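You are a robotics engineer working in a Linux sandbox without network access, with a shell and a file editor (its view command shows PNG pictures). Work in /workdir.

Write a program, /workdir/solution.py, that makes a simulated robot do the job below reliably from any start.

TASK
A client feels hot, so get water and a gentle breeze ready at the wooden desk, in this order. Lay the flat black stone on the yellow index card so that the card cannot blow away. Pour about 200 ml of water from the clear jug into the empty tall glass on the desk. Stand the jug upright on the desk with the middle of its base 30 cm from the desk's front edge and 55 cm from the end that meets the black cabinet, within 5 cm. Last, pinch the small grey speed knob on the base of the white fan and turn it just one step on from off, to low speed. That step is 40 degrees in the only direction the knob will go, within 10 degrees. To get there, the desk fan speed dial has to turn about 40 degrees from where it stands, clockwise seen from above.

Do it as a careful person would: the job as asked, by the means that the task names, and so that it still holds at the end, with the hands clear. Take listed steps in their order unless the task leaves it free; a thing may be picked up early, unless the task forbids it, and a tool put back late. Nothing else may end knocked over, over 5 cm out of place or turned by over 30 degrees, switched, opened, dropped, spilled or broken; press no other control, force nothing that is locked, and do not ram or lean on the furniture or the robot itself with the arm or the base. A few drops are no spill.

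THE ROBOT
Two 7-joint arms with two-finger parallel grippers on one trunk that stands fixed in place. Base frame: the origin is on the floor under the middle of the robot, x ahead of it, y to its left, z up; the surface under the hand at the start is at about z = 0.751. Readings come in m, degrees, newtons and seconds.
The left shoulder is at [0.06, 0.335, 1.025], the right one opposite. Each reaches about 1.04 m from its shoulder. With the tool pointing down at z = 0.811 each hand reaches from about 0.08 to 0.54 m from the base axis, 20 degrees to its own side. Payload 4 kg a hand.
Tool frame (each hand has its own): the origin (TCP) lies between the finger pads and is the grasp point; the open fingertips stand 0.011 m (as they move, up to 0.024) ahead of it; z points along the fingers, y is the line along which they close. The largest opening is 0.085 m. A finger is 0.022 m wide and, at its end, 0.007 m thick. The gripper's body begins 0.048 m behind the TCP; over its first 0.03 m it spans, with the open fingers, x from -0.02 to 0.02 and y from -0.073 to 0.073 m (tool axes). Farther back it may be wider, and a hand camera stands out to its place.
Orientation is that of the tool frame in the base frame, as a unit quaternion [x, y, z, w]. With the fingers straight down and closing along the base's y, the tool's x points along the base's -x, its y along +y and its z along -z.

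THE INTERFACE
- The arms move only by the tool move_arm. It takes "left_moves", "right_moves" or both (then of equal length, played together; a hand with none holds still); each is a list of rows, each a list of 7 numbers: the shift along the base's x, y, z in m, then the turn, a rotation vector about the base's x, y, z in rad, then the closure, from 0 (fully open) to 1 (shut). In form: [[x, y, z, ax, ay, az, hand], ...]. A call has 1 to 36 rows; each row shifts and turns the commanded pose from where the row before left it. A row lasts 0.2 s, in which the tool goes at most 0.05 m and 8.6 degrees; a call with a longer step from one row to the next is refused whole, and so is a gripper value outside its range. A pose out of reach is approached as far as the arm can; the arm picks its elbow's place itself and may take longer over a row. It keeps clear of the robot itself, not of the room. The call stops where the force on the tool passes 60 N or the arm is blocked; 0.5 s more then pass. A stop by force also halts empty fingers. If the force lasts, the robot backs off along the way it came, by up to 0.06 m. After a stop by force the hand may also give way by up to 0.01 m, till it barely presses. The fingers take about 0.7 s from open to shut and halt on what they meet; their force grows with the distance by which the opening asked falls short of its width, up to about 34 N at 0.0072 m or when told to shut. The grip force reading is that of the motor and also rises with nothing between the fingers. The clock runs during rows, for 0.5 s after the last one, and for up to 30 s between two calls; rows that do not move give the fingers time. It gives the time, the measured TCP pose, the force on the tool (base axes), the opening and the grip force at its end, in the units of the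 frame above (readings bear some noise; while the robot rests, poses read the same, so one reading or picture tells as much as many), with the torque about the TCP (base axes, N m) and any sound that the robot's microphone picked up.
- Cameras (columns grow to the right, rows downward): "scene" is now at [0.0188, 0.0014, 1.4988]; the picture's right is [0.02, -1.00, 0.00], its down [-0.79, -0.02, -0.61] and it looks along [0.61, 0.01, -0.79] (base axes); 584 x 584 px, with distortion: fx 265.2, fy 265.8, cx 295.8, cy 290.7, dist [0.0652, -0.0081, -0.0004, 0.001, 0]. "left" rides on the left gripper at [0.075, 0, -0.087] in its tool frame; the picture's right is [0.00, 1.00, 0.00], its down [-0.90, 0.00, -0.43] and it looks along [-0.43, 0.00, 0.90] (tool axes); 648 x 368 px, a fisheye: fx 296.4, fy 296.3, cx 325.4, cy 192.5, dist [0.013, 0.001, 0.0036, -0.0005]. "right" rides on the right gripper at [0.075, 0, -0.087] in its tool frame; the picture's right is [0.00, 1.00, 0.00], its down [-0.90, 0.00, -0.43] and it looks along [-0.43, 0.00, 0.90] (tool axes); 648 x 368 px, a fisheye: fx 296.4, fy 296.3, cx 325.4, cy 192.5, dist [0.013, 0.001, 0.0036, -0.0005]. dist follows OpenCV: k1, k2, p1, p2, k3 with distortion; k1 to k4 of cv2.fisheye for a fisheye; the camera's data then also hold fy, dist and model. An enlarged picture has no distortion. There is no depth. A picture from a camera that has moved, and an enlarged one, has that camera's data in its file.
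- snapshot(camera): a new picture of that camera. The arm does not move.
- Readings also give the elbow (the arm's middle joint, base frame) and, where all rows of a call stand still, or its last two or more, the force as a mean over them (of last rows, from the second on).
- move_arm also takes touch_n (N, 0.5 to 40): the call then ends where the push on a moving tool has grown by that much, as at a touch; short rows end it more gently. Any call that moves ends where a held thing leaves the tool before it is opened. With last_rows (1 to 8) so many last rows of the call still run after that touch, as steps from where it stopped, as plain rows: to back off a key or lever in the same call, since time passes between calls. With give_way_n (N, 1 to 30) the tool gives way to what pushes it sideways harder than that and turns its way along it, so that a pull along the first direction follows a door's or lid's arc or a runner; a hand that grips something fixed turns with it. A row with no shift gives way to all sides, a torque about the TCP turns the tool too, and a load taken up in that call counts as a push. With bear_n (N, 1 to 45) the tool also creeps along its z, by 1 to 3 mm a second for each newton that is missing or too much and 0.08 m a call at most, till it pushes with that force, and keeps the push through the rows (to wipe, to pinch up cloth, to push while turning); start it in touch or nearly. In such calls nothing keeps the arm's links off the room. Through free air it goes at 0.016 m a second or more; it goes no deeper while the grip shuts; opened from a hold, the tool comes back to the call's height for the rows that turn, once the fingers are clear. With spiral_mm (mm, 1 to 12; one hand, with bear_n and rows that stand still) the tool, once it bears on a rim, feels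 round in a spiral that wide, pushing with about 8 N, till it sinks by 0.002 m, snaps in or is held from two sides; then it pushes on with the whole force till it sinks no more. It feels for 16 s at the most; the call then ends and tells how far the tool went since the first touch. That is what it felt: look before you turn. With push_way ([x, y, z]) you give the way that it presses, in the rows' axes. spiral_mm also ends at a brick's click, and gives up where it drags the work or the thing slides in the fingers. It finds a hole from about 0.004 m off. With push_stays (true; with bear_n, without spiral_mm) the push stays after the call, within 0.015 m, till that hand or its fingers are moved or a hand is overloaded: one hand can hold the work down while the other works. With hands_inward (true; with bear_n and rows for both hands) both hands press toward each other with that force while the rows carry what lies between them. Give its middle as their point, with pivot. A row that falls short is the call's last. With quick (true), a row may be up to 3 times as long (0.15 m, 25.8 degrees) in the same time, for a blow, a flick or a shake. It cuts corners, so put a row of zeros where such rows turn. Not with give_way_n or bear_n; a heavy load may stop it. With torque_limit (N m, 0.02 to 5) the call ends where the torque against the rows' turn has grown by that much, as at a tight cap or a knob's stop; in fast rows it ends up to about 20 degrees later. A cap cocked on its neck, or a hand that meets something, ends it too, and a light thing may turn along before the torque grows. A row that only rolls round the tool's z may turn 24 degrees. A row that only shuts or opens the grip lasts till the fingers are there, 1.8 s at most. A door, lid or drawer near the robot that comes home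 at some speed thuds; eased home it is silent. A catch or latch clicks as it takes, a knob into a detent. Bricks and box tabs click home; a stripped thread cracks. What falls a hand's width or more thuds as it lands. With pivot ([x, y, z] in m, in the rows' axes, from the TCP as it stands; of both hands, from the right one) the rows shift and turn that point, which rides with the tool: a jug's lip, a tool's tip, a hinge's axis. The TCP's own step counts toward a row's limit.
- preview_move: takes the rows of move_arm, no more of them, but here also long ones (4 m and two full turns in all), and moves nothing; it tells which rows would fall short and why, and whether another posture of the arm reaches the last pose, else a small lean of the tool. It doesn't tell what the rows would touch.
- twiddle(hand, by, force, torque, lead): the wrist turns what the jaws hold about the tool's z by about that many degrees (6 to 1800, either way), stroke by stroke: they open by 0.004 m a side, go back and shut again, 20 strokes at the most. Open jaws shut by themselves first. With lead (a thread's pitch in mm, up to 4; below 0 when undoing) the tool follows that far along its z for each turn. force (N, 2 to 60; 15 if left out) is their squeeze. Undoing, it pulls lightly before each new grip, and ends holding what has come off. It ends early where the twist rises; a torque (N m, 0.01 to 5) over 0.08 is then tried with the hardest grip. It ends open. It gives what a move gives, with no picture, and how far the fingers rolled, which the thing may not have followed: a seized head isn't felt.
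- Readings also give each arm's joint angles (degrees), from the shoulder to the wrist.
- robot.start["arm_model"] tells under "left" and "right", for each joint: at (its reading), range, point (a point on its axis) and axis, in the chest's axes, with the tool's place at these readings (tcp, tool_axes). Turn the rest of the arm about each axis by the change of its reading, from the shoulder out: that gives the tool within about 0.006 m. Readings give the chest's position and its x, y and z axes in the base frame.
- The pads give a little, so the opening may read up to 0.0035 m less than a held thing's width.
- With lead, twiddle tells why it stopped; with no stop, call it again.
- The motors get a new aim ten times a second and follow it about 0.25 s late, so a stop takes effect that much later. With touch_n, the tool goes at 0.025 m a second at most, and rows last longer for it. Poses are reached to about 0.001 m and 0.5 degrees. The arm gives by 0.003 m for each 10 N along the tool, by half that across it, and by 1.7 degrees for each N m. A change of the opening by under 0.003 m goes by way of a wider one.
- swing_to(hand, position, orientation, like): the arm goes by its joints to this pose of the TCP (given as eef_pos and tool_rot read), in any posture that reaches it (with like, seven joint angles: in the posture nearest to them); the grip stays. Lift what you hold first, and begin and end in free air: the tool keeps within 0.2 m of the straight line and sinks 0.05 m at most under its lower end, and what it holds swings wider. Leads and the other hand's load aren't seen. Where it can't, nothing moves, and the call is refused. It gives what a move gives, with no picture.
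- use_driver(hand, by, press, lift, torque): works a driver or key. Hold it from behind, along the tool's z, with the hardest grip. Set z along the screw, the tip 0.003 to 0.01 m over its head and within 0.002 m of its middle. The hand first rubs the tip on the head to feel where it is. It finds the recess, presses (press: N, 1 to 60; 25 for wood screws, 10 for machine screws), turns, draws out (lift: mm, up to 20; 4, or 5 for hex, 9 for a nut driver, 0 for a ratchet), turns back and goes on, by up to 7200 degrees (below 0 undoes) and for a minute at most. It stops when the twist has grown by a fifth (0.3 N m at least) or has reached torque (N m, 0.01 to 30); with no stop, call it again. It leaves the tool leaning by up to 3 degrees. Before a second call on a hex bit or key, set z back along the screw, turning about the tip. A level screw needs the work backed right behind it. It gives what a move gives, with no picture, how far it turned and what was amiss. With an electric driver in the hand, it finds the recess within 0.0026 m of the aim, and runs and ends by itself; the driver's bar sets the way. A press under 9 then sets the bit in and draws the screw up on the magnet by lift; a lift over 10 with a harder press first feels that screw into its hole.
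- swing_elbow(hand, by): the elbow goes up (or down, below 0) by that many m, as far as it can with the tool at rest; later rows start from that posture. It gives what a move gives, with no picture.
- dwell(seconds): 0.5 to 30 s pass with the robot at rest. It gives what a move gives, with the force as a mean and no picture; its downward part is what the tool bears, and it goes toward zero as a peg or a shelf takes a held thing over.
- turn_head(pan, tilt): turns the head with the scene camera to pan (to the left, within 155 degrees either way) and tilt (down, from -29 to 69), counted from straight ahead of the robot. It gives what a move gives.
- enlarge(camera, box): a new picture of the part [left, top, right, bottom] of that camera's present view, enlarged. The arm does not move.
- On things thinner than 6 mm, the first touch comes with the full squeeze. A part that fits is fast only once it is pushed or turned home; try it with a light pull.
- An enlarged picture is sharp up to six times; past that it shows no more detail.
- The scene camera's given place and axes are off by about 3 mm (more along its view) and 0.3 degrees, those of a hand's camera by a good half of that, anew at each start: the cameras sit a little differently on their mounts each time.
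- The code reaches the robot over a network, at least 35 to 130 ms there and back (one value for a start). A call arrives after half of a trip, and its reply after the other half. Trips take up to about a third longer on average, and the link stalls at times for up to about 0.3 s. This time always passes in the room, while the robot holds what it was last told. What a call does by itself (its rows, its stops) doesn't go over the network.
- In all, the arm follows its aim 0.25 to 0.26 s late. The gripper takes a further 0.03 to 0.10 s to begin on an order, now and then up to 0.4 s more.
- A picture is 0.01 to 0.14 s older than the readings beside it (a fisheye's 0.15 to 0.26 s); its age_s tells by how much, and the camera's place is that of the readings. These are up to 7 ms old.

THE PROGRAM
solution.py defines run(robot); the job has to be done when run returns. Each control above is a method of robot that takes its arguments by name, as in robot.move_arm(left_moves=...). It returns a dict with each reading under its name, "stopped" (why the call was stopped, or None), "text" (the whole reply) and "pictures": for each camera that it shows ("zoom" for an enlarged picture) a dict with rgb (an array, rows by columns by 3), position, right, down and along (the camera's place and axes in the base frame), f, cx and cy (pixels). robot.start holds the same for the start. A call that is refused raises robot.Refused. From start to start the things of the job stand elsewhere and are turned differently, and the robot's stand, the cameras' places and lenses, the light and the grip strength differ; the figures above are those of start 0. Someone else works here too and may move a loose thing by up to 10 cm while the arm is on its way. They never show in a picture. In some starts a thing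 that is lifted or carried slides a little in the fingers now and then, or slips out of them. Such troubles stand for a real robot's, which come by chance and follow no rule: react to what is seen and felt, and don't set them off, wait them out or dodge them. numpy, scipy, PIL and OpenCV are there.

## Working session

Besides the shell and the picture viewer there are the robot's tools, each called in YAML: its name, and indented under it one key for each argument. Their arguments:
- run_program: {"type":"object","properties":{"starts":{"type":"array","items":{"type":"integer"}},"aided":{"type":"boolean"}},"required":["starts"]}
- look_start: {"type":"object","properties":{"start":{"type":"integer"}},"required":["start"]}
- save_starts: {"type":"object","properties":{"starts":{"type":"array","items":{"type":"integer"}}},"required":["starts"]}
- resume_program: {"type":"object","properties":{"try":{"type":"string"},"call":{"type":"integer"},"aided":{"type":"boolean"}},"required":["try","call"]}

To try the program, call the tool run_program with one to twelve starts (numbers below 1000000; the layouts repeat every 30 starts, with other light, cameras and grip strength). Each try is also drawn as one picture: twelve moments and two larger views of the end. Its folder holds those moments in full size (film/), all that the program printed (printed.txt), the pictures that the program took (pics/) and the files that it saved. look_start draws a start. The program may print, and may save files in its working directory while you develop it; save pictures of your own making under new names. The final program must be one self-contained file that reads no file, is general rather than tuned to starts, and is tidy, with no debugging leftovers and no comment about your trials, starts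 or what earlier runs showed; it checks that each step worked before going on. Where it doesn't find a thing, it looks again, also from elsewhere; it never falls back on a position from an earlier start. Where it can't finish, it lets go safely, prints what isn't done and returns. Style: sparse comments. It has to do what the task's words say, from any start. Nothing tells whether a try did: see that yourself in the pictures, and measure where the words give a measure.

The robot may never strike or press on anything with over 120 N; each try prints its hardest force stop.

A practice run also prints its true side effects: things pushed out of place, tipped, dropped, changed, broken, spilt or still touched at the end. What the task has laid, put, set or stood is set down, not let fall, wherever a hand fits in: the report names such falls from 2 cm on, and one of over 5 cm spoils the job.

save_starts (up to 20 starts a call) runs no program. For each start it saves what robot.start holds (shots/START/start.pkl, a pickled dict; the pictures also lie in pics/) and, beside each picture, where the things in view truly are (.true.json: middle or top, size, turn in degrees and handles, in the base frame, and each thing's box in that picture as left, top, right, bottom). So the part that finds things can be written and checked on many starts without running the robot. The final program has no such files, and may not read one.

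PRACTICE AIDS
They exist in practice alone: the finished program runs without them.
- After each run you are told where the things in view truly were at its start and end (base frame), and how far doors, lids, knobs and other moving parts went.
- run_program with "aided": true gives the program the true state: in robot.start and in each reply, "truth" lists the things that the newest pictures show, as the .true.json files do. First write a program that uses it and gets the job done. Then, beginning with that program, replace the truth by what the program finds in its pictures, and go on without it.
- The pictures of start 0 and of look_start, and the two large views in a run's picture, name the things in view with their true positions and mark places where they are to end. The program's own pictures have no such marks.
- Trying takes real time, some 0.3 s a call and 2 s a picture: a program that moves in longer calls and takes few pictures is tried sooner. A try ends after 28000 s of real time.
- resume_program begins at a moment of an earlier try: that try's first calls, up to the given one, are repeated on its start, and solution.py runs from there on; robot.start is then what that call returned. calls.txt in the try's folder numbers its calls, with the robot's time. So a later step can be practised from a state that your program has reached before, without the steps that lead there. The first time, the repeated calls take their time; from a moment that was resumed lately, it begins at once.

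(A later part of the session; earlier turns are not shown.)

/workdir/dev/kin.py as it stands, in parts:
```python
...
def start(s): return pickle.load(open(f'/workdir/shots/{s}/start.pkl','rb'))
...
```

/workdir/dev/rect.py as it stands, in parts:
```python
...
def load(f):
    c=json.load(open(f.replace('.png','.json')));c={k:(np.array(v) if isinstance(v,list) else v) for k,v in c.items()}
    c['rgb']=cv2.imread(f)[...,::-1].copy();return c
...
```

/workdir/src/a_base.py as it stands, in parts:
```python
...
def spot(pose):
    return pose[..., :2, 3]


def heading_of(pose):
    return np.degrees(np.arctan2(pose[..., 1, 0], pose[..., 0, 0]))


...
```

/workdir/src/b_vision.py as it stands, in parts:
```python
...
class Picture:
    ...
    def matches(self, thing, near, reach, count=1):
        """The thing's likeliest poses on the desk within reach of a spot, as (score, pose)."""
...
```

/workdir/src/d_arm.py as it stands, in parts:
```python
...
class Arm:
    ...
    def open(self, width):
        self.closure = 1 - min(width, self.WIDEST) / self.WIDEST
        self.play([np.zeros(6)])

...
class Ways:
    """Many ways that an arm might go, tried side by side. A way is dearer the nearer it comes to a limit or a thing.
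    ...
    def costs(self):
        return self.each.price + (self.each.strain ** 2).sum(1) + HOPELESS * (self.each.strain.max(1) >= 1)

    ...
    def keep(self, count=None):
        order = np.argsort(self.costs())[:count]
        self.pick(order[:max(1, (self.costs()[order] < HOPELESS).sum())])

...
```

```bash
cd /workdir; cat > dev/footer.py <<'EOF'


import pickle, time, sys
class Timed:
    def __init__(s, r):
        s.r = r; s.start = r.start; s.Refused = r.Refused; s.log = []; s.clock = r.start.get('clock', 0)
    def __getattr__(s, n):
        f = getattr(s.r, n)
        def g(**k):
            fr = sys._getframe(1); where = []
            while fr and len(where) < 6:
                where.append(fr.f_code.co_name); fr = fr.f_back
            t = time.time(); o = f(**k)
            c = o.get('clock', s.clock)
            s.log.append((n, k, {a: v for a, v in o.items() if a != 'pictures'}, time.time() - t, c - s.clock, where)); s.clock = c
            return o
        return g
_best = Ways.best
def best(s, purpose):
    s.keep(1); e = s.each
    print(f'[{len(LOG.log)}]', purpose, round(s.costs()[0], 2), 'price', e.price[0].round(2), e.strain[0].round(2),
          *[f'{k}={getattr(e,k)[0]:.2f}' for k in ('heading', 'rise', 'height') if hasattr(e, k)],
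          *(['drag', spot(e.drag[0]).round(3)] if hasattr(e, 'drag') else []),
          *(['target', spot(e.target[0]).round(3), round(heading_of(e.target[0]))] if hasattr(e, 'target') else []))
    return _best(s, purpose)
Ways.best = best
_find = Picture.find
def find(s, thing, near, reach, hidden=0.0):
    score, pose = s.matches(thing, near, reach, 2 if reach > 0.05 else 1)[0]
    print(f'[{len(LOG.log)}]   see', thing.name, s.camera, round(float(score), 2), spot(pose).round(4), round(heading_of(pose), 1))
    return pose if score > thing.enough * (1 - hidden) else None
Picture.find = find
_run = run
def run(robot):
    global LOG
    LOG = Timed(robot)
    try:
        _run(LOG)
    finally:
        pickle.dump(LOG.log, open('log.pkl', 'wb'))
        print('cpu', time.process_time(), 'clock', LOG.clock)
EOF
cat > dev/build.sh <<'EOF'
#!/bin/bash
cd /workdir
cat src/*.py > solution.py
[ "$1" = dev ] && cat dev/footer.py >> solution.py
python -m py_compile solution.py && wc -l solution.py
EOF
chmod +x dev/build.sh; dev/build.sh dev
```

```text
1119 solution.py
```

run_program:
  starts: [30,33,38,41,37,35]
  aided: true

```text
start 30: the program ran to its end; ended at 361 s after 136 calls; force stops 0; side effects: none; picture: runs/010_start30/film.png
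truly, at the start (base frame, m): spa stone middle [0.297, 0.341, 0.761], turned -54.0 degrees; index card middle [0.651, 0.24, 0.752], turned 118.0 degrees; water jug middle [0.797, 0.054, 0.856], turned 171.0 degrees; tall glass middle [0.293, 0.024, 0.83], turned 56.0 degrees; desk top [0.72, 0.297, 0.751], turned -90.0 degrees; desk fan speed dial middle [0.765, -0.26, 0.798], turned to 0.0 degrees (shut 0.0, open 120.0); glass coaster middle [0.54, -0.15, 0.755], turned -90.0 degrees
truly, at the end (base frame, m): spa stone middle [0.654, 0.241, 0.763], turned -155.0 degrees; index card middle [0.651, 0.24, 0.752], turned 118.0 degrees; water jug middle [0.514, 0.061, 0.856], turned 19.0 degrees; tall glass middle [0.293, 0.024, 0.83], turned 56.0 degrees; desk top [0.72, 0.297, 0.751], turned -90.0 degrees; desk fan speed dial middle [0.765, -0.26, 0.798], turned to 44.2 degrees (shut 0.0, open 120.0)
truly, parts that move: desk fan speed dial turns from 0 (shut) to 120 (open) degrees: 0 at the start, 0 to 44.2 on the way, 44.2 at the end; rating slider slides from 0 (shut) to 200 (open) mm: 140 at the start, 140 to 140 on the way, 140 at the end; metronome catch slides from 0 (shut) to 28 (open) mm: 28 at the start, 28 to 28 on the way, 28 at the end; red tapping pad slides from 0 (shut) to 6 (open) mm: -0 at the start, -0 to -0 on the way, -0 at the end; zero button slides from 0 (shut) to 6 (open) mm: -0 at the start, -0 to -0 on the way, -0 at the end; metronome rod turns from -34 (shut) to 34 (open) degrees: -0 at the start, -0 to -0 on the way, -0 at the end; metronome weight slides from -30 (shut) to 28 (open) mm: -0 at the start, -0 to -0 on the way, -0 at the end; winding key turns from 0 (shut) to 360 (open) degrees: 0 at the start, 0 to 0 on the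 way, 0 at the end
428 0.2333] 118.7
[17]   see fan scene 0.74 [ 0.826  -0.2655] 0.0
[18]   see stone scene 0.89 [0.2885 0.3331] 114.6
[19]   see card scene 0.83 [0.6431 0.2336] 118.5
[19] lay the stone on the card 0.48 price 0.27 [ 0.    0.03  0.    0.45  0.    0.    0.   -0.  ] rise=0.00 height=0.04 drag [0. 0.] target [0.643 0.234] 59
[23]   see stone left 0.86 [0.2967 0.3411] 120.3
[28] set the stone down 0.12 price 0.07 [ 0.    0.    0.    0.22  0.    0.    0.   -0.  ] rise=0.00 height=0.04 target [0.643 0.234] 19
[31]   see card left 0.42 [0.6552 0.241 ] 121.6
[40]   see stone scene 0.95 [0.6462 0.2356] 18.5
[41]   see card scene 0.75 [0.6432 0.2339] 119.4
[42]   see jug scene 0.85 [0.8131 0.045 ] -9.1
[43]   see glass scene 0.99 [0.2885 0.0188] 0.0
[43] move the jug 1.04 price 0.86 [ 0.    0.    0.    0.43  0.    0.    0.   -0.  ] rise=0.00 height=0.04 drag [-0.088  0.074] target [0.525 0.162] -140
[47]   see jug left 0.67 [0.8226 0.0495] -12.1
[52] set the jug down 0.54 price 0.41 [ 0.    0.    0.    0.37  0.    0.    0.   -0.  ] rise=0.00 height=0.04 target [0.465 0.162] -140
[64]   see jug scene 0.94 [0.4646 0.1462] -135.6
[65]   see glass scene 0.99 [0.2885 0.0188] 0.0
[65] pour 0.39 price 0.08 [ 0.    0.39  0.    0.4   0.    0.    0.   -0.  ] heading=-190.00 rise=0.10 height=0.04 drag [0. 0.]
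[69]   see jug left 0.6 [0.4711 0.1499] -57.2
[75] pour 0.08 price 0.05 [0.   0.   0.   0.18 0.   0.   0.   0.  ] heading=-190.00 rise=0.10 height=0.04
[77]   see glass scene 0.98 [0.2885 0.0188] 0.0
[80]   see glass scene 0.92 [0.2884 0.019 ] 0.0
[84]   see glass scene 0.77 [0.2886 0.0186] 0.0
[87]   see glass scene 0.81 [0.2882 0.0186] 0.0
[90]   see glass scene 0.8 [0.289  0.0186] 0.0
[93]   see glass scene 0.77 [0.2885 0.0187] 0.0
[96]   see glass scene 0.76 [0.2886 0.0191] 0.0
Poured about 212 ml.
[105] set the jug down 0.06 price 0.03 [ 0.    0.    0.    0.17  0.    0.    0.   -0.  ] rise=0.10 height=0.04 target [0.495 0.042] -160
[117]   see jug scene 0.97 [0.4866 0.0484] -160.7
[118]   see fan scene 0.74 [ 0.8261 -0.2653] 0.0
[119]   see knob scene 0.61 [ 0.7549 -0.2638] 0.0
[119]   see mark scene 0.83 [ 0.7705 -0.2655] -0.5
[119] reach the fan's knob 0.22 price 0.06 [ 0.   0.   0.   0.4  0.   0.   0.  -0. ] heading=0.00 rise=0.00
[125]   see knob right 0.71 [ 0.7652 -0.2622] 0.0
[135]   see fan scene 0.74 [ 0.8261 -0.2652] 0.0
[136]   see knob scene 0.65 [ 0.755  -0.2646] 0.0
[136]   see mark scene 0.85 [ 0.7677 -0.2725] 139.2
All done.
cpu 73.428435736 clock 360.1

start 33: the program ran to its end; ended at 388 s after 142 calls; force stops 0; side effects: none; picture: runs/010_start33/film.png
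truly, at the start (base frame, m): spa stone middle [0.399, 0.259, 0.761], turned 55.0 degrees; index card middle [0.463, 0.053, 0.752], turned -179.0 degrees; water jug middle [0.617, 0.12, 0.856], turned -87.0 degrees; tall glass middle [0.301, -0.241, 0.83], turned -180.0 degrees; desk top [0.72, 0.297, 0.751], turned -90.0 degrees; desk fan speed dial middle [0.765, -0.26, 0.798], turned to 0.0 degrees (shut 0.0, open 120.0); tissue middle [0.56, -0.335, 0.805]; open tissue box middle [0.555, -0.335, 0.786], turned -87.0 degrees; glass coaster middle [0.54, -0.15, 0.755], turned -90.0 degrees; desk fan vanes middle [0.793, -0.26, 1.016], turned to 0.0 degrees (shut 0.0, open 180.0)
truly, at the end (base frame, m): spa stone middle [0.413, 0.053, 0.763], turned 94.0 degrees; index card middle [0.444, 0.054, 0.753], turned -179.0 degrees; water jug middle [0.544, 0.07, 0.857], turned 32.0 degrees; tall glass middle [0.301, -0.241, 0.83], turned -180.0 degrees; desk top [0.72, 0.297, 0.751], turned -90.0 degrees; desk fan speed dial middle [0.765, -0.26, 0.798], turned to 42.6 degrees (shut 0.0, open 120.0)
truly, parts that move: desk fan speed dial turns from 0 (shut) to 120 (open) degrees: 0 at the start, 0 to 42.6 on the way, 42.6 at the end; desk fan vanes turns from 0 (shut) to 180 (open) degrees: 0 at the start, 0 to 19998.9 on the way, 19998.9 at the end; metronome weight slides from -30 (shut) to 28 (open) mm: -0 at the start, -0 to -0 on the way, -0 at the end; metronome catch slides from 0 (shut) to 28 (open) mm: 28 at the start, 28 to 28 on the way, 28 at the end; metronome rod turns from -34 (shut) to 34 (open) degrees: -0 at the start, -0 to -0 on the way, -0 at the end; rating slider slides from 0 (shut) to 200 (open) mm: 140 at the start, 140 to 140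 on the way, 140 at the end; dial turns from 0 (shut) to 355 (open) degrees: 0 at the start, 0 to 0 on the way, 0 at the end; winding key turns from 0 (shut) to 360 (open) degrees: 0 at the start, 0 to 0 on the way, 0 at the end
.   -0.  ] rise=0.00
[23]   see card left 0.87 [0.4613 0.0533] 0.7
[31]   see stone scene 0.9 [0.3925 0.2565] 53.3
[32]   see card scene 0.86 [0.4419 0.0544] 0.9
[32] lay the stone on the card 0.27 price 0.08 [ 0.    0.    0.    0.44  0.    0.    0.   -0.  ] rise=0.00 height=0.04 drag [0. 0.] target [0.414 0.054] 81
[36]   see stone left 0.76 [0.3986 0.2644] 38.9
[41] set the stone down 0.19 price 0.05 [ 0.    0.    0.    0.37  0.    0.    0.   -0.  ] rise=0.00 height=0.04 target [0.414 0.054] 81
[43]   see card left 0.62 [0.4412 0.0554] -0.9
[52]   see stone scene 0.96 [0.4117 0.0536] 114.0
[53]   see card scene 0.77 [0.4421 0.0543] 1.3
[54]   see jug scene 0.67 [0.6148 0.1457] 93.8
[55]   see glass scene 0.97 [ 0.2994 -0.2394] 0.0
[55] move the jug 0.82 price 0.64 [ 0.    0.    0.    0.43  0.    0.    0.   -0.  ] rise=0.00 height=0.04 drag [0. 0.] target [0.59  0.167] -140
[59]   see jug left 0.93 [0.6176 0.1444] 93.3
[64] set the jug down 0.69 price 0.52 [ 0.   0.   0.   0.4  0.   0.   0.  -0. ] rise=0.00 height=0.04 target [0.59  0.167] -140
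[75]   see jug scene 0.72 [0.5844 0.1725] -137.2
[76]   see glass scene 0.97 [ 0.2993 -0.2394] 0.0
[76] pour 0.36 price 0.2 [ 0.    0.    0.    0.41  0.    0.    0.   -0.  ] heading=-150.00 rise=0.10 height=0.04 drag [0. 0.]
[80]   see jug left 0.68 [0.5886 0.17  ] -134.3
[86] pour 0.29 price 0.17 [0.   0.   0.   0.34 0.   0.   0.   0.  ] heading=-150.00 rise=0.10 height=0.04
[88]   see glass scene 0.96 [ 0.2994 -0.2393] 0.0
[91]   see glass scene 0.95 [ 0.2994 -0.2394] 0.0
[95]   see glass scene 0.86 [ 0.2997 -0.2393] 0.0
[98]   see glass scene 0.83 [ 0.2998 -0.2394] 0.0
[101]   see glass scene 0.83 [ 0.2996 -0.2392] 0.0
[104]   see glass scene 0.83 [ 0.2994 -0.239 ] 0.0
[107]   see glass scene 0.83 [ 0.2995 -0.2391] 0.0
Poured about 210 ml.
[114] set the jug down 0.08 price 0.05 [ 0.    0.    0.    0.17  0.    0.    0.   -0.  ] rise=0.10 height=0.04 target [0.533 0.047] -140
[123]   see jug scene 0.93 [0.5267 0.0592] -149.1
[124]   see fan scene 0.72 [ 0.8326 -0.259 ] 0.0
[125]   see knob scene 0.66 [ 0.7622 -0.2578] 0.0
[125]   see mark scene 0.71 [ 0.7764 -0.2596] -0.4
[125] reach the fan's knob 0.22 price 0.06 [ 0.   0.   0.   0.4  0.   0.   0.  -0. ] heading=0.00 rise=0.00
[131]   see knob right 0.61 [ 0.7629 -0.2614] 0.0
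[141]   see fan scene 0.72 [ 0.8326 -0.2589] 0.0
[142]   see knob scene 0.66 [ 0.7621 -0.2577] 0.0
[142]   see mark scene 0.72 [ 0.7742 -0.2662] 140.1
All done.
cpu 80.882062099 clock 387.4

start 38: the program ran to its end; ended at 300 s after 113 calls; force stops 0; side effects: none; picture: runs/010_start38/film.png
truly, at the start (base frame, m): spa stone middle [0.329, 0.258, 0.761], turned -39.0 degrees; index card middle [0.553, 0.237, 0.752], turned 158.0 degrees; water jug middle [0.815, 0.054, 0.856], turned 102.0 degrees; tall glass middle [0.299, 0.009, 0.83], turned 78.0 degrees; desk top [0.72, 0.347, 0.751], turned -90.0 degrees; desk fan speed dial middle [0.765, -0.21, 0.798], turned to 0.0 degrees (shut 0.0, open 120.0); tissue middle [0.56, -0.285, 0.805]; desk fan vanes middle [0.793, -0.21, 1.016], turned to 0.0 degrees (shut 0.0, open 180.0); glass coaster middle [0.54, -0.1, 0.755], turned -90.0 degrees; open tissue box middle [0.555, -0.285, 0.786], turned -87.0 degrees
truly, at the end (base frame, m): spa stone middle [0.552, 0.241, 0.763], turned -158.0 degrees; index card middle [0.553, 0.237, 0.752], turned 158.0 degrees; water jug middle [0.517, 0.126, 0.856], turned 19.0 degrees; tall glass middle [0.299, 0.009, 0.83], turned 78.0 degrees; desk top [0.72, 0.347, 0.751], turned -90.0 degrees; desk fan speed dial middle [0.765, -0.21, 0.798], turned to 42.7 degrees (shut 0.0, open 120.0)
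truly, parts that move: desk fan speed dial turns from 0 (shut) to 120 (open) degrees: 0 at the start, 0 to 42.7 on the way, 42.7 at the end; desk fan vanes turns from 0 (shut) to 180 (open) degrees: 0 at the start, 0 to 20074.8 on the way, 20074.8 at the end; rating slider slides from 0 (shut) to 200 (open) mm: 140 at the start, 140 to 140 on the way, 140 at the end; metronome catch slides from 0 (shut) to 28 (open) mm: 28 at the start, 28 to 28 on the way, 28 at the end; metronome weight slides from -30 (shut) to 28 (open) mm: -0 at the start, -0 to -0 on the way, -0 at the end; metronome rod turns from -34 (shut) to 34 (open) degrees: -0 at the start, -0 to -0 on the way, -0 at the end; winding key turns from 0 (shut) to 360 (open) degrees: 0 at the start, 0 to 0 on the way, 0 at the end; dial turns from 0 (shut) to 355 (open) degrees: 0 at the start, 0 to 0 on the way, 0 at the end
[8]   see jug scene 0.69 [0.8152 0.0317] -79.6
[10]   see glass scene 0.98 [0.2955 0.0123] 0.0
[12]   see stone scene 0.89 [0.3232 0.2602] 133.2
[14]   see card scene 0.9 [0.5499 0.2399] 158.2
[17]   see fan scene 0.75 [ 0.8269 -0.2086] 0.0
[18]   see stone scene 0.89 [0.3233 0.2603] 134.2
[19]   see card scene 0.89 [0.5499 0.2398] 158.2
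[19] lay the stone on the card 0.38 price 0.18 [ 0.    0.01  0.    0.45  0.    0.    0.   -0.  ] rise=0.00 height=0.04 drag [0. 0.] target [0.55 0.24] 98
[23]   see stone left 0.87 [0.3273 0.258 ] 137.8
[28] set the stone down 0.15 price 0.07 [ 0.    0.    0.    0.28  0.    0.    0.   -0.  ] rise=0.00 height=0.04 target [0.55 0.24] 18
[31]   see card left 0.5 [0.5535 0.2409] 154.5
[40]   see stone scene 0.96 [0.548  0.2432] 20.9
[41]   see card scene 0.8 [0.5494 0.2411] 158.5
[42]   see jug scene 0.7 [0.8155 0.032 ] -79.5
[43]   see glass scene 0.99 [0.2956 0.0124] 0.0
[43] pour 0.58 price 0.43 [ 0.    0.    0.    0.36  0.02  0.16  0.   -0.  ] heading=-190.00 rise=0.10 height=0.04 drag [-0.08   0.029]
[47]   see jug left 0.56 [0.8198 0.0314] -80.3
[53] pour 0.24 price 0.11 [0.   0.   0.   0.32 0.17 0.   0.   0.  ] heading=-190.00 rise=0.10 height=0.04
[56]   see glass scene 0.98 [0.2958 0.0127] 0.0
[59]   see glass scene 0.95 [0.2956 0.0125] 0.0
[63]   see glass scene 0.87 [0.2964 0.0123] 0.0
[66]   see glass scene 0.89 [0.2963 0.0123] 0.0
[69]   see glass scene 0.87 [0.2961 0.0128] 0.0
[72]   see glass scene 0.86 [0.296  0.0121] 0.0
[75]   see glass scene 0.86 [0.2957 0.0124] 0.0
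Poured about 209 ml.
[84] set the jug down 0.15 price 0.09 [ 0.    0.    0.    0.22  0.11  0.    0.   -0.  ] rise=0.10 height=0.04 target [0.5   0.102] -140
[94]   see jug scene 0.97 [0.4914 0.1201] -162.7
[95]   see fan scene 0.75 [ 0.8269 -0.2084] 0.0
[96]   see knob scene 0.68 [ 0.7562 -0.2065] 0.0
[96]   see mark scene 0.77 [ 0.7714 -0.2076] -1.9
[96] reach the fan's knob 0.21 price 0.06 [ 0.   0.   0.   0.4  0.   0.   0.  -0. ] heading=0.00 rise=0.00
[102]   see knob right 0.69 [ 0.7659 -0.2113] 0.0
[112]   see fan scene 0.75 [ 0.8269 -0.2084] 0.0
[113]   see knob scene 0.68 [ 0.7562 -0.2065] 0.0
[113]   see mark scene 0.77 [ 0.7686 -0.2144] 138.7
All done.
cpu 39.366081594 clock 299.4

start 41: the program ran to its end; ended at 342 s after 131 calls; force stops 0; side effects: none; picture: runs/010_start41/film.png
truly, at the start (base frame, m): spa stone middle [0.373, 0.341, 0.761], turned 147.0 degrees; index card middle [0.609, 0.166, 0.752], turned -178.0 degrees; water jug middle [0.968, 0.071, 0.856], turned -15.0 degrees; tall glass middle [0.431, -0.177, 0.83], turned 12.0 degrees; desk top [0.77, 0.297, 0.751], turned -90.0 degrees; desk fan speed dial middle [0.815, -0.26, 0.798], turned to 0.0 degrees (shut 0.0, open 120.0)
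truly, at the end (base frame, m): spa stone middle [0.608, 0.165, 0.763], turned 115.0 degrees; index card middle [0.609, 0.166, 0.752], turned -178.0 degrees; water jug middle [0.57, 0.061, 0.856], turned 37.0 degrees; tall glass middle [0.431, -0.177, 0.83], turned 12.0 degrees; desk top [0.77, 0.297, 0.751], turned -90.0 degrees; desk fan speed dial middle [0.815, -0.26, 0.798], turned to 42.4 degrees (shut 0.0, open 120.0)
truly, parts that move: desk fan speed dial turns from 0 (shut) to 120 (open) degrees: 0 at the start, 0 to 42.4 on the way, 42.4 at the end; rating slider slides from 0 (shut) to 200 (open) mm: 140 at the start, 140 to 140 on the way, 140 at the end; red tapping pad slides from 0 (shut) to 6 (open) mm: -0 at the start, -0 to -0 on the way, -0 at the end; zero button slides from 0 (shut) to 6 (open) mm: -0 at the start, -0 to -0 on the way, -0 at the end; metronome catch slides from 0 (shut) to 28 (open) mm: 28 at the start, 28 to 28 on the way, 28 at the end; metronome rod turns from -34 (shut) to 34 (open) degrees: -0 at the start, -0 to -0 on the way, -0 at the end; metronome weight slides from -30 (shut) to 28 (open) mm: -0 at the start, -0 to -0 on the way, -0 at the end; winding key turns from 0 (shut) to 360 (open) degrees: 0 at the start, 0 to 0 on the way, 0 at the end
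.2
[17]   see fan scene 0.72 [ 0.882  -0.2656] 0.0
[18]   see stone scene 0.86 [0.373  0.3288] 151.4
[19]   see card scene 0.9 [0.6093 0.1591] 2.3
[19] lay the stone on the card 0.27 price 0.07 [ 0.    0.03  0.    0.44  0.    0.    0.   -0.  ] rise=0.00 height=0.04 drag [0. 0.] target [0.609 0.159] 142
[23]   see stone left 0.84 [0.3746 0.3413] 154.4
[28] set the stone down 0.19 price 0.04 [ 0.    0.    0.    0.38  0.    0.    0.   -0.  ] rise=0.00 height=0.04 target [0.609 0.159] 122
[30]   see card left 0.61 [0.6088 0.164 ] 2.2
[39]   see stone scene 0.98 [0.6093 0.158 ] 144.9
[40]   see card scene 0.83 [0.6105 0.1586] 1.6
[41]   see jug scene 0.76 [0.9407 0.0705] 164.1
[42]   see glass scene 0.89 [ 0.4316 -0.1792] 0.0
[42] move the jug 1.34 price 1.12 [ 0.    0.16  0.    0.41  0.    0.15  0.   -0.  ] rise=0.00 height=0.04 drag [-0.19  0.  ] target [ 0.465 -0.018] 160
[46]   see jug left 0.67 [0.9467 0.0758] 165.5
[51] set the jug down 0.47 price 0.46 [ 0.    0.    0.    0.09  0.    0.05  0.   -0.  ] rise=0.00 height=0.04 target [ 0.465 -0.018] 160
[61]   see jug scene 0.91 [ 0.4677 -0.0288] 155.2
[62]   see glass scene 0.89 [ 0.4316 -0.1792] 0.0
[62] pour 0.6 price 0.09 [ 0.    0.    0.    0.44  0.    0.46  0.33 -0.  ] heading=-160.00 rise=0.10 height=0.04 drag [0. 0.]
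[66]   see jug left 0.41 [ 0.4681 -0.0274] 110.8
[72] pour 0.24 price 0.08 [0.   0.   0.   0.32 0.   0.23 0.   0.  ] heading=-140.00 rise=0.10 height=0.04
[74]   see glass scene 0.86 [ 0.4317 -0.1793] 0.0
[77]   see glass scene 0.89 [ 0.4314 -0.1793] 0.0
[81]   see glass scene 0.8 [ 0.4315 -0.1794] 0.0
[84]   see glass scene 0.81 [ 0.4314 -0.1793] 0.0
[87]   see glass scene 0.8 [ 0.4314 -0.1793] 0.0
[90]   see glass scene 0.79 [ 0.4314 -0.1793] 0.0
[93]   see glass scene 0.77 [ 0.4314 -0.1792] 0.0
Poured about 233 ml.
[102] set the jug down 0.06 price 0.04 [ 0.    0.    0.    0.13  0.    0.    0.   -0.  ] rise=0.10 height=0.04 target [0.555 0.042] -140
[112]   see jug scene 0.89 [0.5497 0.0416] -144.0
[113]   see fan scene 0.72 [ 0.8817 -0.2653] 0.0
[114]   see knob scene 0.7 [ 0.8112 -0.2632] 0.0
[114]   see mark scene 0.66 [ 0.8248 -0.265 ] -1.6
[114] reach the fan's knob 0.22 price 0.06 [ 0.   0.   0.   0.4  0.   0.   0.  -0. ] heading=0.00 rise=0.00
[120]   see knob right 0.6 [ 0.8135 -0.2602] 0.0
[130]   see fan scene 0.72 [ 0.8818 -0.2655] 0.0
[131]   see knob scene 0.69 [ 0.8112 -0.2632] 0.0
[131]   see mark scene 0.66 [ 0.8224 -0.2713] 138.3
All done.
cpu 78.098353731 clock 341.8

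start 37: the program ran to its end; ended at 361 s after 128 calls; force stops 0; side effects: none; picture: runs/010_start37/film.png
truly, at the start (base frame, m): spa stone middle [0.456, -0.017, 0.761], turned 151.0 degrees; index card middle [0.506, 0.21, 0.752], turned 169.0 degrees; water jug middle [0.703, 0.048, 0.856], turned -95.0 degrees; tall glass middle [0.333, -0.29, 0.83], turned 179.0 degrees; desk top [0.72, 0.297, 0.751], turned -90.0 degrees; desk fan speed dial middle [0.765, -0.26, 0.798], turned to 0.0 degrees (shut 0.0, open 120.0)
truly, at the end (base frame, m): spa stone middle [0.505, 0.211, 0.763], turned -176.0 degrees; index card middle [0.506, 0.21, 0.752], turned 169.0 degrees; water jug middle [0.52, 0.056, 0.856], turned 17.0 degrees; tall glass middle [0.333, -0.29, 0.83], turned 179.0 degrees; desk top [0.72, 0.297, 0.751], turned -90.0 degrees; desk fan speed dial middle [0.765, -0.26, 0.798], turned to 43.0 degrees (shut 0.0, open 120.0)
truly, parts that move: desk fan speed dial turns from 0 (shut) to 120 (open) degrees: 0 at the start, 0 to 43 on the way, 43 at the end; desk fan vanes turns from 0 (shut) to 180 (open) degrees: 0 at the start, 0 to 20858.8 on the way, 20858.8 at the end; metronome catch slides from 0 (shut) to 28 (open) mm: 28 at the start, 28 to 28 on the way, 28 at the end; metronome weight slides from -30 (shut) to 28 (open) mm: -0 at the start, -0 to -0 on the way, -0 at the end; winding key turns from 0 (shut) to 360 (open) degrees: 0 at the start, 0 to 0 on the way, 0 at the end; metronome rod turns from -34 (shut) to 34 (open) degrees: -0 at the start, -0 to -0 on the way, -0 at the end; rating slider slides from 0 (shut) to 200 (open) mm: 140 at the start, 140 to 140 on the way, 140 at the end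; dial turns from 0 (shut) to 355 (open) degrees: 0 at the start, 0 to 0 on the way, 0 at the end
0.4511 -0.0137] 153.3
[14]   see card scene 0.88 [0.505  0.2149] 169.7
[17]   see fan scene 0.74 [ 0.8337 -0.2586] 0.0
[18]   see stone scene 0.86 [ 0.4508 -0.0139] 154.3
[19]   see card scene 0.88 [0.5052 0.2151] 169.7
[19] lay the stone on the card 0.25 price 0.06 [ 0.    0.    0.    0.44  0.    0.    0.   -0.  ] rise=0.00 height=0.04 drag [0. 0.] target [0.505 0.215] -170
[23]   see stone left 0.84 [ 0.4582 -0.0158] 157.7
[28] set the stone down 0.17 price 0.04 [ 0.    0.    0.    0.37  0.    0.    0.   -0.  ] rise=0.00 height=0.04 target [0.505 0.215] -170
[30]   see card left 0.51 [0.5062 0.2127] 166.8
[39]   see stone scene 0.98 [0.5026 0.2138] 6.4
[40]   see card scene 0.86 [0.5053 0.2161] 169.9
[41]   see jug scene 0.61 [0.7071 0.0751] 88.4
[42]   see glass scene 0.92 [ 0.3312 -0.2885] 0.0
[42] move the jug 1.29 price 1.1 [ 0.    0.    0.    0.42  0.    0.09  0.   -0.  ] rise=0.00 height=0.04 drag [0. 0.] target [0.41  0.047] -160
[46]   see jug left 0.78 [0.7069 0.0729] 85.0
[51] set the jug down 1.12 price 1.01 [ 0.    0.    0.    0.33  0.    0.    0.   -0.  ] rise=0.00 height=0.04 target [0.41  0.047] 160
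[62]   see jug scene 0.96 [0.408  0.0488] 161.7
[63]   see glass scene 0.92 [ 0.3311 -0.2884] 0.0
[63] pour 0.85 price 0.6 [0.   0.   0.   0.44 0.   0.   0.   0.25] heading=-150.00 rise=0.10 height=0.12 drag [0. 0.]
[67]   see jug left 0.46 [0.4093 0.0441] -114.0
[73] pour 0.32 price 0.17 [0.   0.   0.   0.29 0.   0.   0.   0.26] heading=-150.00 rise=0.10 height=0.12
[75]   see glass scene 0.89 [ 0.331  -0.2886] 0.0
[78]   see glass scene 0.91 [ 0.331  -0.2885] 0.0
[82]   see glass scene 0.91 [ 0.3311 -0.2886] 0.0
[85]   see glass scene 0.91 [ 0.3309 -0.2886] 0.0
[88]   see glass scene 0.88 [ 0.3312 -0.2886] 0.0
[91]   see glass scene 0.82 [ 0.3308 -0.2885] 0.0
Poured about 221 ml.
[100] set the jug down 0.14 price 0.05 [0.   0.   0.   0.15 0.   0.   0.   0.26] rise=0.10 height=0.12 target [0.5   0.047] -160
[109]   see jug scene 0.87 [0.4968 0.0526] -162.9
[110]   see fan scene 0.73 [ 0.8336 -0.2589] 0.0
[111]   see knob scene 0.67 [ 0.7639 -0.2576] 0.0
[111]   see mark scene 0.71 [ 0.7782 -0.2592] -1.9
[111] reach the fan's knob 0.22 price 0.06 [ 0.   0.   0.   0.4  0.   0.   0.  -0. ] heading=0.00 rise=0.00
[117]   see knob right 0.68 [ 0.7636 -0.2633] 0.0
[127]   see fan scene 0.73 [ 0.8336 -0.2587] 0.0
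[128]   see knob scene 0.67 [ 0.7639 -0.2573] 0.0
[128]   see mark scene 0.7 [ 0.7758 -0.266 ] 138.4
All done.
cpu 97.03633937 clock 360.1

start 35: the program ran to its end; ended at 337 s after 134 calls; force stops 0; side effects: none; picture: runs/010_start35/film.png
truly, at the start (base frame, m): spa stone middle [0.384, 0.115, 0.761], turned -50.0 degrees; index card middle [0.521, 0.303, 0.752], turned -24.0 degrees; water jug middle [0.827, 0.084, 0.856], turned -66.0 degrees; tall glass middle [0.336, -0.225, 0.83], turned 101.0 degrees; desk top [0.72, 0.297, 0.751], turned -90.0 degrees; desk fan speed dial middle [0.765, -0.26, 0.798], turned to 0.0 degrees (shut 0.0, open 120.0)
truly, at the end (base frame, m): spa stone middle [0.519, 0.303, 0.763], turned -69.0 degrees; index card middle [0.521, 0.303, 0.752], turned -24.0 degrees; water jug middle [0.52, 0.063, 0.856], turned 2.0 degrees; tall glass middle [0.336, -0.225, 0.83], turned 101.0 degrees; desk top [0.72, 0.297, 0.751], turned -90.0 degrees; desk fan speed dial middle [0.764, -0.26, 0.798], turned to 42.7 degrees (shut 0.0, open 120.0)
truly, parts that move: desk fan speed dial turns from 0 (shut) to 120 (open) degrees: 0 at the start, 0 to 42.7 on the way, 42.7 at the end; rating slider slides from 0 (shut) to 200 (open) mm: 140 at the start, 140 to 140 on the way, 140 at the end; metronome catch slides from 0 (shut) to 28 (open) mm: 28 at the start, 28 to 28 on the way, 28 at the end; metronome weight slides from -30 (shut) to 28 (open) mm: -0 at the start, -0 to -0 on the way, -0 at the end; metronome rod turns from -34 (shut) to 34 (open) degrees: -0 at the start, -0 to -0 on the way, -0 at the end; winding key turns from 0 (shut) to 360 (open) degrees: 0 at the start, 0 to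 0 on the way, 0 at the end; dial turns from 0 (shut) to 355 (open) degrees: 0 at the start, 0 to 0 on the way, 0 at the end; desk fan vanes turns from 0 (shut) to 180 (open) degrees: 0 at the start, 0 to 21440.6 on the way, 21440.6 at the end
6.3
[17]   see fan scene 0.77 [ 0.8331 -0.2559] 0.0
[18]   see stone scene 0.82 [0.3798 0.1175] 127.9
[19]   see card scene 0.89 [0.5197 0.3062] 156.3
[19] lay the stone on the card 0.27 price 0.07 [ 0.    0.    0.    0.44  0.    0.    0.   -0.  ] rise=0.00 height=0.04 drag [0. 0.] target [0.52  0.306] 116
[23]   see stone left 0.8 [0.3847 0.1157] 134.6
[28] set the stone down 0.18 price 0.05 [ 0.    0.    0.    0.37  0.    0.    0.   -0.  ] rise=0.00 height=0.04 target [0.52  0.306] 116
[30]   see card left 0.58 [0.519  0.3019] 157.8
[39]   see stone scene 0.96 [0.5168 0.3077] 97.6
[40]   see card scene 0.8 [0.5193 0.3073] 156.7
[41]   see jug scene 0.85 [0.8174 0.11  ] 115.7
[42]   see glass scene 0.97 [ 0.3367 -0.2226] 0.0
[42] move the jug 1.03 price 0.81 [ 0.    0.    0.    0.43  0.    0.14  0.12 -0.  ] rise=0.00 height=0.04 drag [-0.1  0. ] target [0.59  0.047] -160
[46]   see jug left 0.72 [0.8167 0.1047] 113.4
[51] set the jug down 0.44 price 0.37 [ 0.    0.    0.    0.27  0.    0.    0.   -0.  ] rise=0.00 height=0.04 target [0.59  0.047] -160
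[63]   see jug scene 0.94 [0.5985 0.0465] -166.3
[64]   see glass scene 0.97 [ 0.3367 -0.2226] 0.0
[64] pour 0.49 price 0.12 [ 0.    0.    0.    0.42  0.    0.    0.44 -0.  ] heading=-150.00 rise=0.10 height=0.04 drag [0. 0.]
[68]   see jug left 0.66 [0.5991 0.0409] -164.4
[74] pour 0.2 price 0.1 [0.   0.   0.   0.32 0.   0.   0.01 0.  ] heading=-150.00 rise=0.10 height=0.04
[76]   see glass scene 0.97 [ 0.3367 -0.2226] 0.0
[79]   see glass scene 0.97 [ 0.3366 -0.2226] 0.0
[83]   see glass scene 0.83 [ 0.337  -0.2228] 0.0
[86]   see glass scene 0.84 [ 0.3372 -0.2227] 0.0
[89]   see glass scene 0.87 [ 0.337  -0.2227] 0.0
[92]   see glass scene 0.85 [ 0.3364 -0.2225] 0.0
[95]   see glass scene 0.86 [ 0.3369 -0.2227] 0.0
Poured about 221 ml.
[104] set the jug down 0.07 price 0.05 [ 0.    0.    0.    0.15  0.    0.    0.   -0.  ] rise=0.10 height=0.04 target [0.5   0.047] -160
[114]   see jug scene 0.96 [0.4959 0.0651] -177.2
[115]   see fan scene 0.77 [ 0.8331 -0.2559] 0.0
[116]   see knob scene 0.69 [ 0.7631 -0.2551] 0.0
[116]   see mark scene 0.69 [ 0.777  -0.2569] -0.2
[116] reach the fan's knob 0.22 price 0.06 [ 0.   0.   0.   0.4  0.   0.   0.  -0. ] heading=0.00 rise=0.00
[122]   see knob right 0.62 [ 0.764  -0.2628] 0.0
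[132]   see fan scene 0.78 [ 0.8326 -0.2558] 0.0
[133]   see knob scene 0.68 [ 0.763 -0.255] 0.0
[133]   see mark scene 0.66 [ 0.7743 -0.2634] 139.1
All done.
cpu 75.996936182 clock 336.5
```

View /workdir/runs/010_start33/film.png

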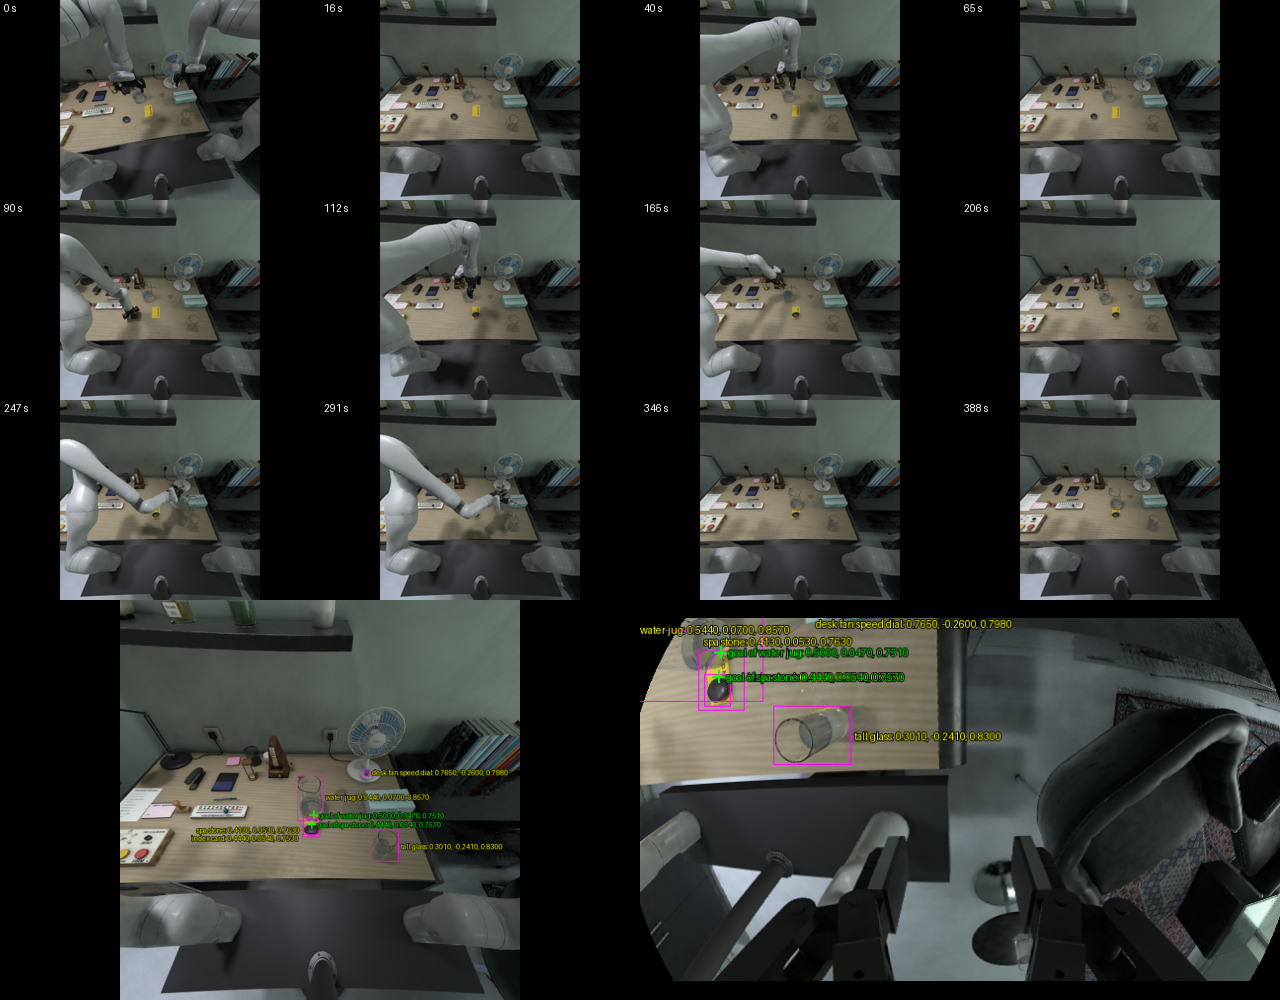

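```bash
cd /workdir; cat > dev/lg.py <<'EOF'
import pickle,sys,numpy as np
np.set_printoptions(precision=3,suppress=True,linewidth=200)
def L(d): return pickle.load(open(f'/workdir/runs/{d}/log.pkl','rb'))
if __name__=='__main__':
    log=L(sys.argv[1]);a,b=(int(sys.argv[2]),int(sys.argv[3])) if len(sys.argv)>2 else (0,999)
    for i,(n,k,o,w,dt,wh) in enumerate(log):
        if not a<=i+1<=b: continue
        h='right' if 'right_moves' in k or k.get('hand')=='right' else 'left'
        T={t['name']:t for t in o.get('truth',[])}
        j=T.get('water jug',{})
        s=f"{i+1} {n} {'<'.join(x for x in wh[:4] if x not in('play','finish','run'))} w{w:.0f} s{dt:.1f}"
        if 'clock' in o: s+=f" p{o[h+'_eef_pos']} F{o.get(h+'_mean force',o[h+'_ft_force'])} o{o[h+'_opening']} {o['stopped'] or ''}"
        ex=[l for l in o['text'].split('\n') if not any(l.startswith(x) for x in ('left','right','clock','chest','head'))] if 'clock' in o else ''
        print(s,ex or '', (j.get('centre'),j.get('yaw'),j.get('tilt')) if j and len(sys.argv)>4 else '')
EOF
python dev/lg.py 010_start41 62 112 1; python - <<'EOF'
import sys;sys.path.insert(0,'/workdir/dev')
from lg import *
log=L('010_start41');print(log[111][2]['truth'])
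EOF
```

```text
62 enlarge enlarged<close_up<glance<locate w2 s0.0  ([0.489, -0.036, 0.856], -26.0, 0)
63 move_arm open<hover<take w3 s2.7 p[0.2999, 0.4905, 1.2095] F[0.18, -0.11, 0.07] o0.0384   ([0.489, -0.036, 0.856], -26.0, 0)
64 swing_to swing<hover<take<pour w11 s6.2 p[0.5202, 0.0204, 1.0801] F[-0.5, 0.1, 1.0] o0.0384   ([0.489, -0.036, 0.856], -26.0, 0)
65 move_arm go<hover<take w6 s2.3 p[0.6039, 0.0116, 1.0153] F[0.7, 0.5, 0.0] o0.0384   ([0.489, -0.036, 0.856], -26.0, 0)
66 snapshot snapshot<hover<take<pour w3 s0.0  ([0.489, -0.036, 0.856], -26.0, 0)
67 move_arm go<hover<take w2 s1.4 p[0.6044, 0.0134, 1.0153] F[0.0, 0.7, 0.7] o0.0384   ([0.489, -0.036, 0.856], -26.0, 0)
68 move_arm go<feel_to<take w8 s4.9 p[0.6044, 0.013, 0.9149] F[0.1, 0.5, -0.6] o0.0384   ([0.489, -0.036, 0.856], -26.0, 0)
69 move_arm go<feel_to<take w10 s5.0 p[0.5605, -0.0705, 0.881] F[-0.1, -0.2, -0.3] o0.0384   ([0.489, -0.036, 0.856], -26.0, 0)
70 move_arm open<pinch<take w3 s1.1 p[0.5605, -0.0704, 0.8812] F[-0.23, -0.14, -0.08] o0.0147   ([0.489, -0.036, 0.856], -26.0, 0)
71 move_arm go<take<pour w3 s1.2 p[0.5608, -0.0703, 0.8874] F[-1.2, 1.2, -11.2] o0.0154   ([0.491, -0.036, 0.859], -26.0, 2)
72 move_arm go<take<pour w9 s2.9 p[0.5605, -0.0695, 0.9257] F[-0.7, -0.2, -16.1] o0.0201   ([0.489, -0.036, 0.899], -25.0, 2)
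73 move_arm go<fill<pour w20 s6.8 p[0.6165, -0.0245, 0.9947] F[-0.3, -0.6, -15.8] o0.0201   ([0.571, -0.063, 0.938], 41.0, 25)
74 enlarge enlarged<close_up<fill<pour w3 s0.0  ([0.571, -0.063, 0.938], 41.0, 25)
75 move_arm go<fill<pour w16 s5.4 p[0.5835, -0.0518, 1.0359] F[0.2, 0.3, -14.9] o0.0148   ([0.561, -0.075, 0.959], 45.0, 49)
76 move_arm go<fill<pour w20 s2.1 p[0.5667, -0.0671, 1.0419] F[0.7, 0.1, -13.9] o0.0148   ([0.554, -0.083, 0.961], 46.0, 57)
77 enlarge enlarged<close_up<watch_spout<dose w4 s0.0  ([0.554, -0.083, 0.961], 46.0, 58)
78 dwell weigh<dose<fill<pour w43 s11.2 p[0.5661, -0.0668, 1.041] F[-0.02, 0.03, -15.32] o0.0148   ([0.553, -0.083, 0.96], 46.0, 57)
79 move_arm go<dose<fill w35 s2.2 p[0.5575, -0.0729, 1.036] F[-0.3, 0.3, -14.3] o0.0148   ([0.546, -0.083, 0.954], 38.0, 61)
80 dwell weigh<dose<fill<pour w27 s3.5 p[0.557, -0.0731, 1.0359] F[0.04, 0.0, -15.22] o0.0148   ([0.545, -0.083, 0.954], 38.0, 61)
81 enlarge enlarged<close_up<watch_spout<dose w4 s0.0  ([0.545, -0.083, 0.954], 38.0, 61)
82 move_arm go<dose<fill w28 s2.7 p[0.5544, -0.0767, 1.0438] F[0.3, 0.1, -15.3] o0.0148   ([0.545, -0.085, 0.961], 39.0, 63)
83 dwell weigh<dose<fill<pour w30 s3.6 p[0.5539, -0.077, 1.0434] F[0.04, -0.05, -15.11] o0.0148   ([0.545, -0.085, 0.961], 38.0, 64)
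84 enlarge enlarged<close_up<watch_spout<dose w7 s0.0  ([0.545, -0.085, 0.961], 38.0, 64)
85 move_arm go<dose<fill w20 s1.8 p[0.5487, -0.0785, 1.0493] F[0.7, 0.5, -15.2] o0.0148   ([0.542, -0.084, 0.966], 38.0, 66)
86 dwell weigh<dose<fill<pour w56 s3.5 p[0.5494, -0.0786, 1.0498] F[-0.22, -0.05, -15.33] o0.0148   ([0.543, -0.085, 0.967], 39.0, 66)
87 enlarge enlarged<close_up<watch_spout<dose w4 s0.0  ([0.543, -0.085, 0.967], 39.0, 66)
88 move_arm go<dose<fill w30 s1.7 p[0.5445, -0.081, 1.0542] F[0.1, 0.0, -16.1] o0.0148   ([0.541, -0.085, 0.971], 39.0, 68)
89 dwell weigh<dose<fill<pour w126 s3.6 p[0.5445, -0.081, 1.0548] F[-0.01, 0.19, -14.69] o0.0148   ([0.541, -0.085, 0.972], 39.0, 68)
90 enlarge enlarged<close_up<watch_spout<dose w7 s0.0  ([0.541, -0.085, 0.972], 39.0, 68)
91 move_arm go<dose<fill w57 s1.7 p[0.5397, -0.0839, 1.061] F[0.2, -0.3, -14.8] o0.0148   ([0.538, -0.086, 0.977], 38.0, 70)
92 dwell weigh<dose<fill<pour w125 s3.6 p[0.5393, -0.084, 1.0615] F[-0.01, 0.04, -14.27] o0.0148   ([0.538, -0.085, 0.978], 38.0, 71)
93 enlarge enlarged<close_up<watch_spout<dose w6 s0.0  ([0.538, -0.085, 0.978], 38.0, 71)
94 move_arm go<dose<fill w41 s1.8 p[0.5344, -0.0874, 1.0668] F[-0.3, 0.5, -13.1] o0.0148   ([0.536, -0.087, 0.983], 38.0, 73)
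95 dwell weigh<dose<fill<pour w89 s3.6 p[0.5345, -0.0874, 1.0673] F[0.07, 0.07, -13.48] o0.0148   ([0.536, -0.087, 0.984], 39.0, 73)
96 move_arm go<dose<fill w26 s0.9 p[0.5339, -0.0877, 1.0673] F[0.6, 0.5, -13.6] o0.0148   ([0.536, -0.087, 0.984], 38.0, 73)
97 dwell weigh<dose<fill<pour w91 s3.6 p[0.5344, -0.0878, 1.0674] F[0.04, -0.01, -13.11] o0.0148   ([0.536, -0.087, 0.984], 39.0, 73)
98 move_arm go<dose<fill w49 s2.5 p[0.5483, -0.0766, 1.0587] F[0.3, -0.3, -12.4] o0.0148   ([0.541, -0.083, 0.976], 39.0, 65)
99 dwell weigh<dose<fill<pour w39 s10.6 p[0.5476, -0.0767, 1.0582] F[-0.01, 0.03, -13.03] o0.0148   ([0.541, -0.083, 0.975], 39.0, 65)
100 move_arm go<fill<pour w16 s2.0 p[0.5666, -0.0675, 1.0422] F[0.3, 1.3, -12.3] o0.0148   ([0.554, -0.084, 0.962], 47.0, 57)
101 move_arm go<fill<pour w7 s2.0 p[0.5838, -0.0525, 1.0374] F[0.3, -0.3, -13.0] o0.0148   ([0.562, -0.077, 0.961], 46.0, 48)
102 move_arm go<fill<pour w14 s5.1 p[0.6167, -0.0243, 0.9963] F[-0.1, 0.0, -12.7] o0.0151   ([0.566, -0.072, 0.95], 44.0, 16)
103 move_arm go<carry<pour w12 s4.0 p[0.6332, 0.1072, 0.9265] F[0.0, 0.2, -13.1] o0.0173   ([0.573, 0.054, 0.905], 43.0, 7)
104 move_arm go<set_down<pour w10 s3.6 p[0.6334, 0.1069, 0.8806] F[0.4, 0.1, -10.8] o0.0173 stopped in row 15 (left hand): the force on the tool changed by as much as was asked; the commanded pose now lies on the row's line, as far along as the tool got ["stopped in row 15 (left hand): the force on the tool changed by as much as was asked; the commanded pose now lies on the row's line, as far along as the tool got"] ([0.573, 0.053, 0.86], 43.0, 7)
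105 move_arm go<set_down<pour w7 s2.3 p[0.631, 0.1066, 0.8829] F[-2.2, 0.4, -5.4] o0.0147   ([0.57, 0.056, 0.858], 40.0, 3)
106 move_arm go<set_down<pour w3 s1.0 p[0.6323, 0.1081, 0.8812] F[0.3, 1.4, -2.9] o0.0147   ([0.569, 0.06, 0.856], 36.0, 0)
107 move_arm open<set_down<pour w9 s3.1 p[0.6329, 0.1085, 0.8796] F[-0.25, -0.08, -1.13] o0.0375   ([0.57, 0.061, 0.856], 37.0, 0)
108 move_arm go<set_down<pour w6 s2.3 p[0.5756, 0.1821, 0.914] F[0.5, -0.6, -0.2] o0.0375   ([0.57, 0.061, 0.856], 37.0, 0)
109 move_arm go<set_down<pour w6 s2.4 p[0.5755, 0.1824, 1.0136] F[0.5, -0.4, -0.5] o0.0375   ([0.57, 0.061, 0.856], 37.0, 0)
110 move_arm go<park<clear w4 s1.4 p[0.5751, 0.1823, 1.0792] F[-0.1, 0.3, 0.3] o0.0375   ([0.57, 0.061, 0.856], 37.0, 0)
111 swing_to swing<park<clear w17 s6.6 p[0.2996, 0.4899, 1.2093] F[-0.4, 0.1, -0.5] o0.0375   ([0.57, 0.061, 0.856], 37.0, 0)
112 enlarge enlarged<close_up<glance<locate w3 s0.0  ([0.57, 0.061, 0.856], 37.0, 0)
[{'name': 'spa stone', 'centre': [0.608, 0.165, 0.763], 'size': [0.074, 0.056, 0.02], 'yaw': 115.0, 'tilt': 0, 'foot_top_z': [0.753, 0.773]}, {'name': 'index card', 'centre': [0.609, 0.166, 0.752], 'size': [0.127, 0.076, 0.002], 'yaw': -178.0, 'tilt': 0, 'foot_top_z': [0.75, 0.754]}, {'name': 'water jug', 'centre': [0.57, 0.061, 0.856], 'size': [0.175, 0.119, 0.21], 'yaw': 37.0, 'tilt': 0, 'foot_top_z': [0.751, 0.961], 'handles': [[0.635, 0.109, 0.885]]}, {'name': 'tall glass', 'centre': [0.431, -0.177, 0.83], 'size': [0.069, 0.068, 0.158], 'yaw': 12.0, 'tilt': 0, 'foot_top_z': [0.751, 0.909]}, {'name': 'desk', 'top': [0.77, 0.297, 0.751], 'size': [1.44, 0.5], 'yaw': -90.0}, {'name': 'desk fan speed dial', 'centre': [0.815, -0.26, 0.798], 'handles': [[0.815, -0.26, 0.797]], 'moves': 'turns', 'axis': [0.0, 0.0, -1.0], 'pivot': [0.815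, -0.26, 0.787], 'now': 0.0, 'shut_open': [0.0, 120.0]}]
```

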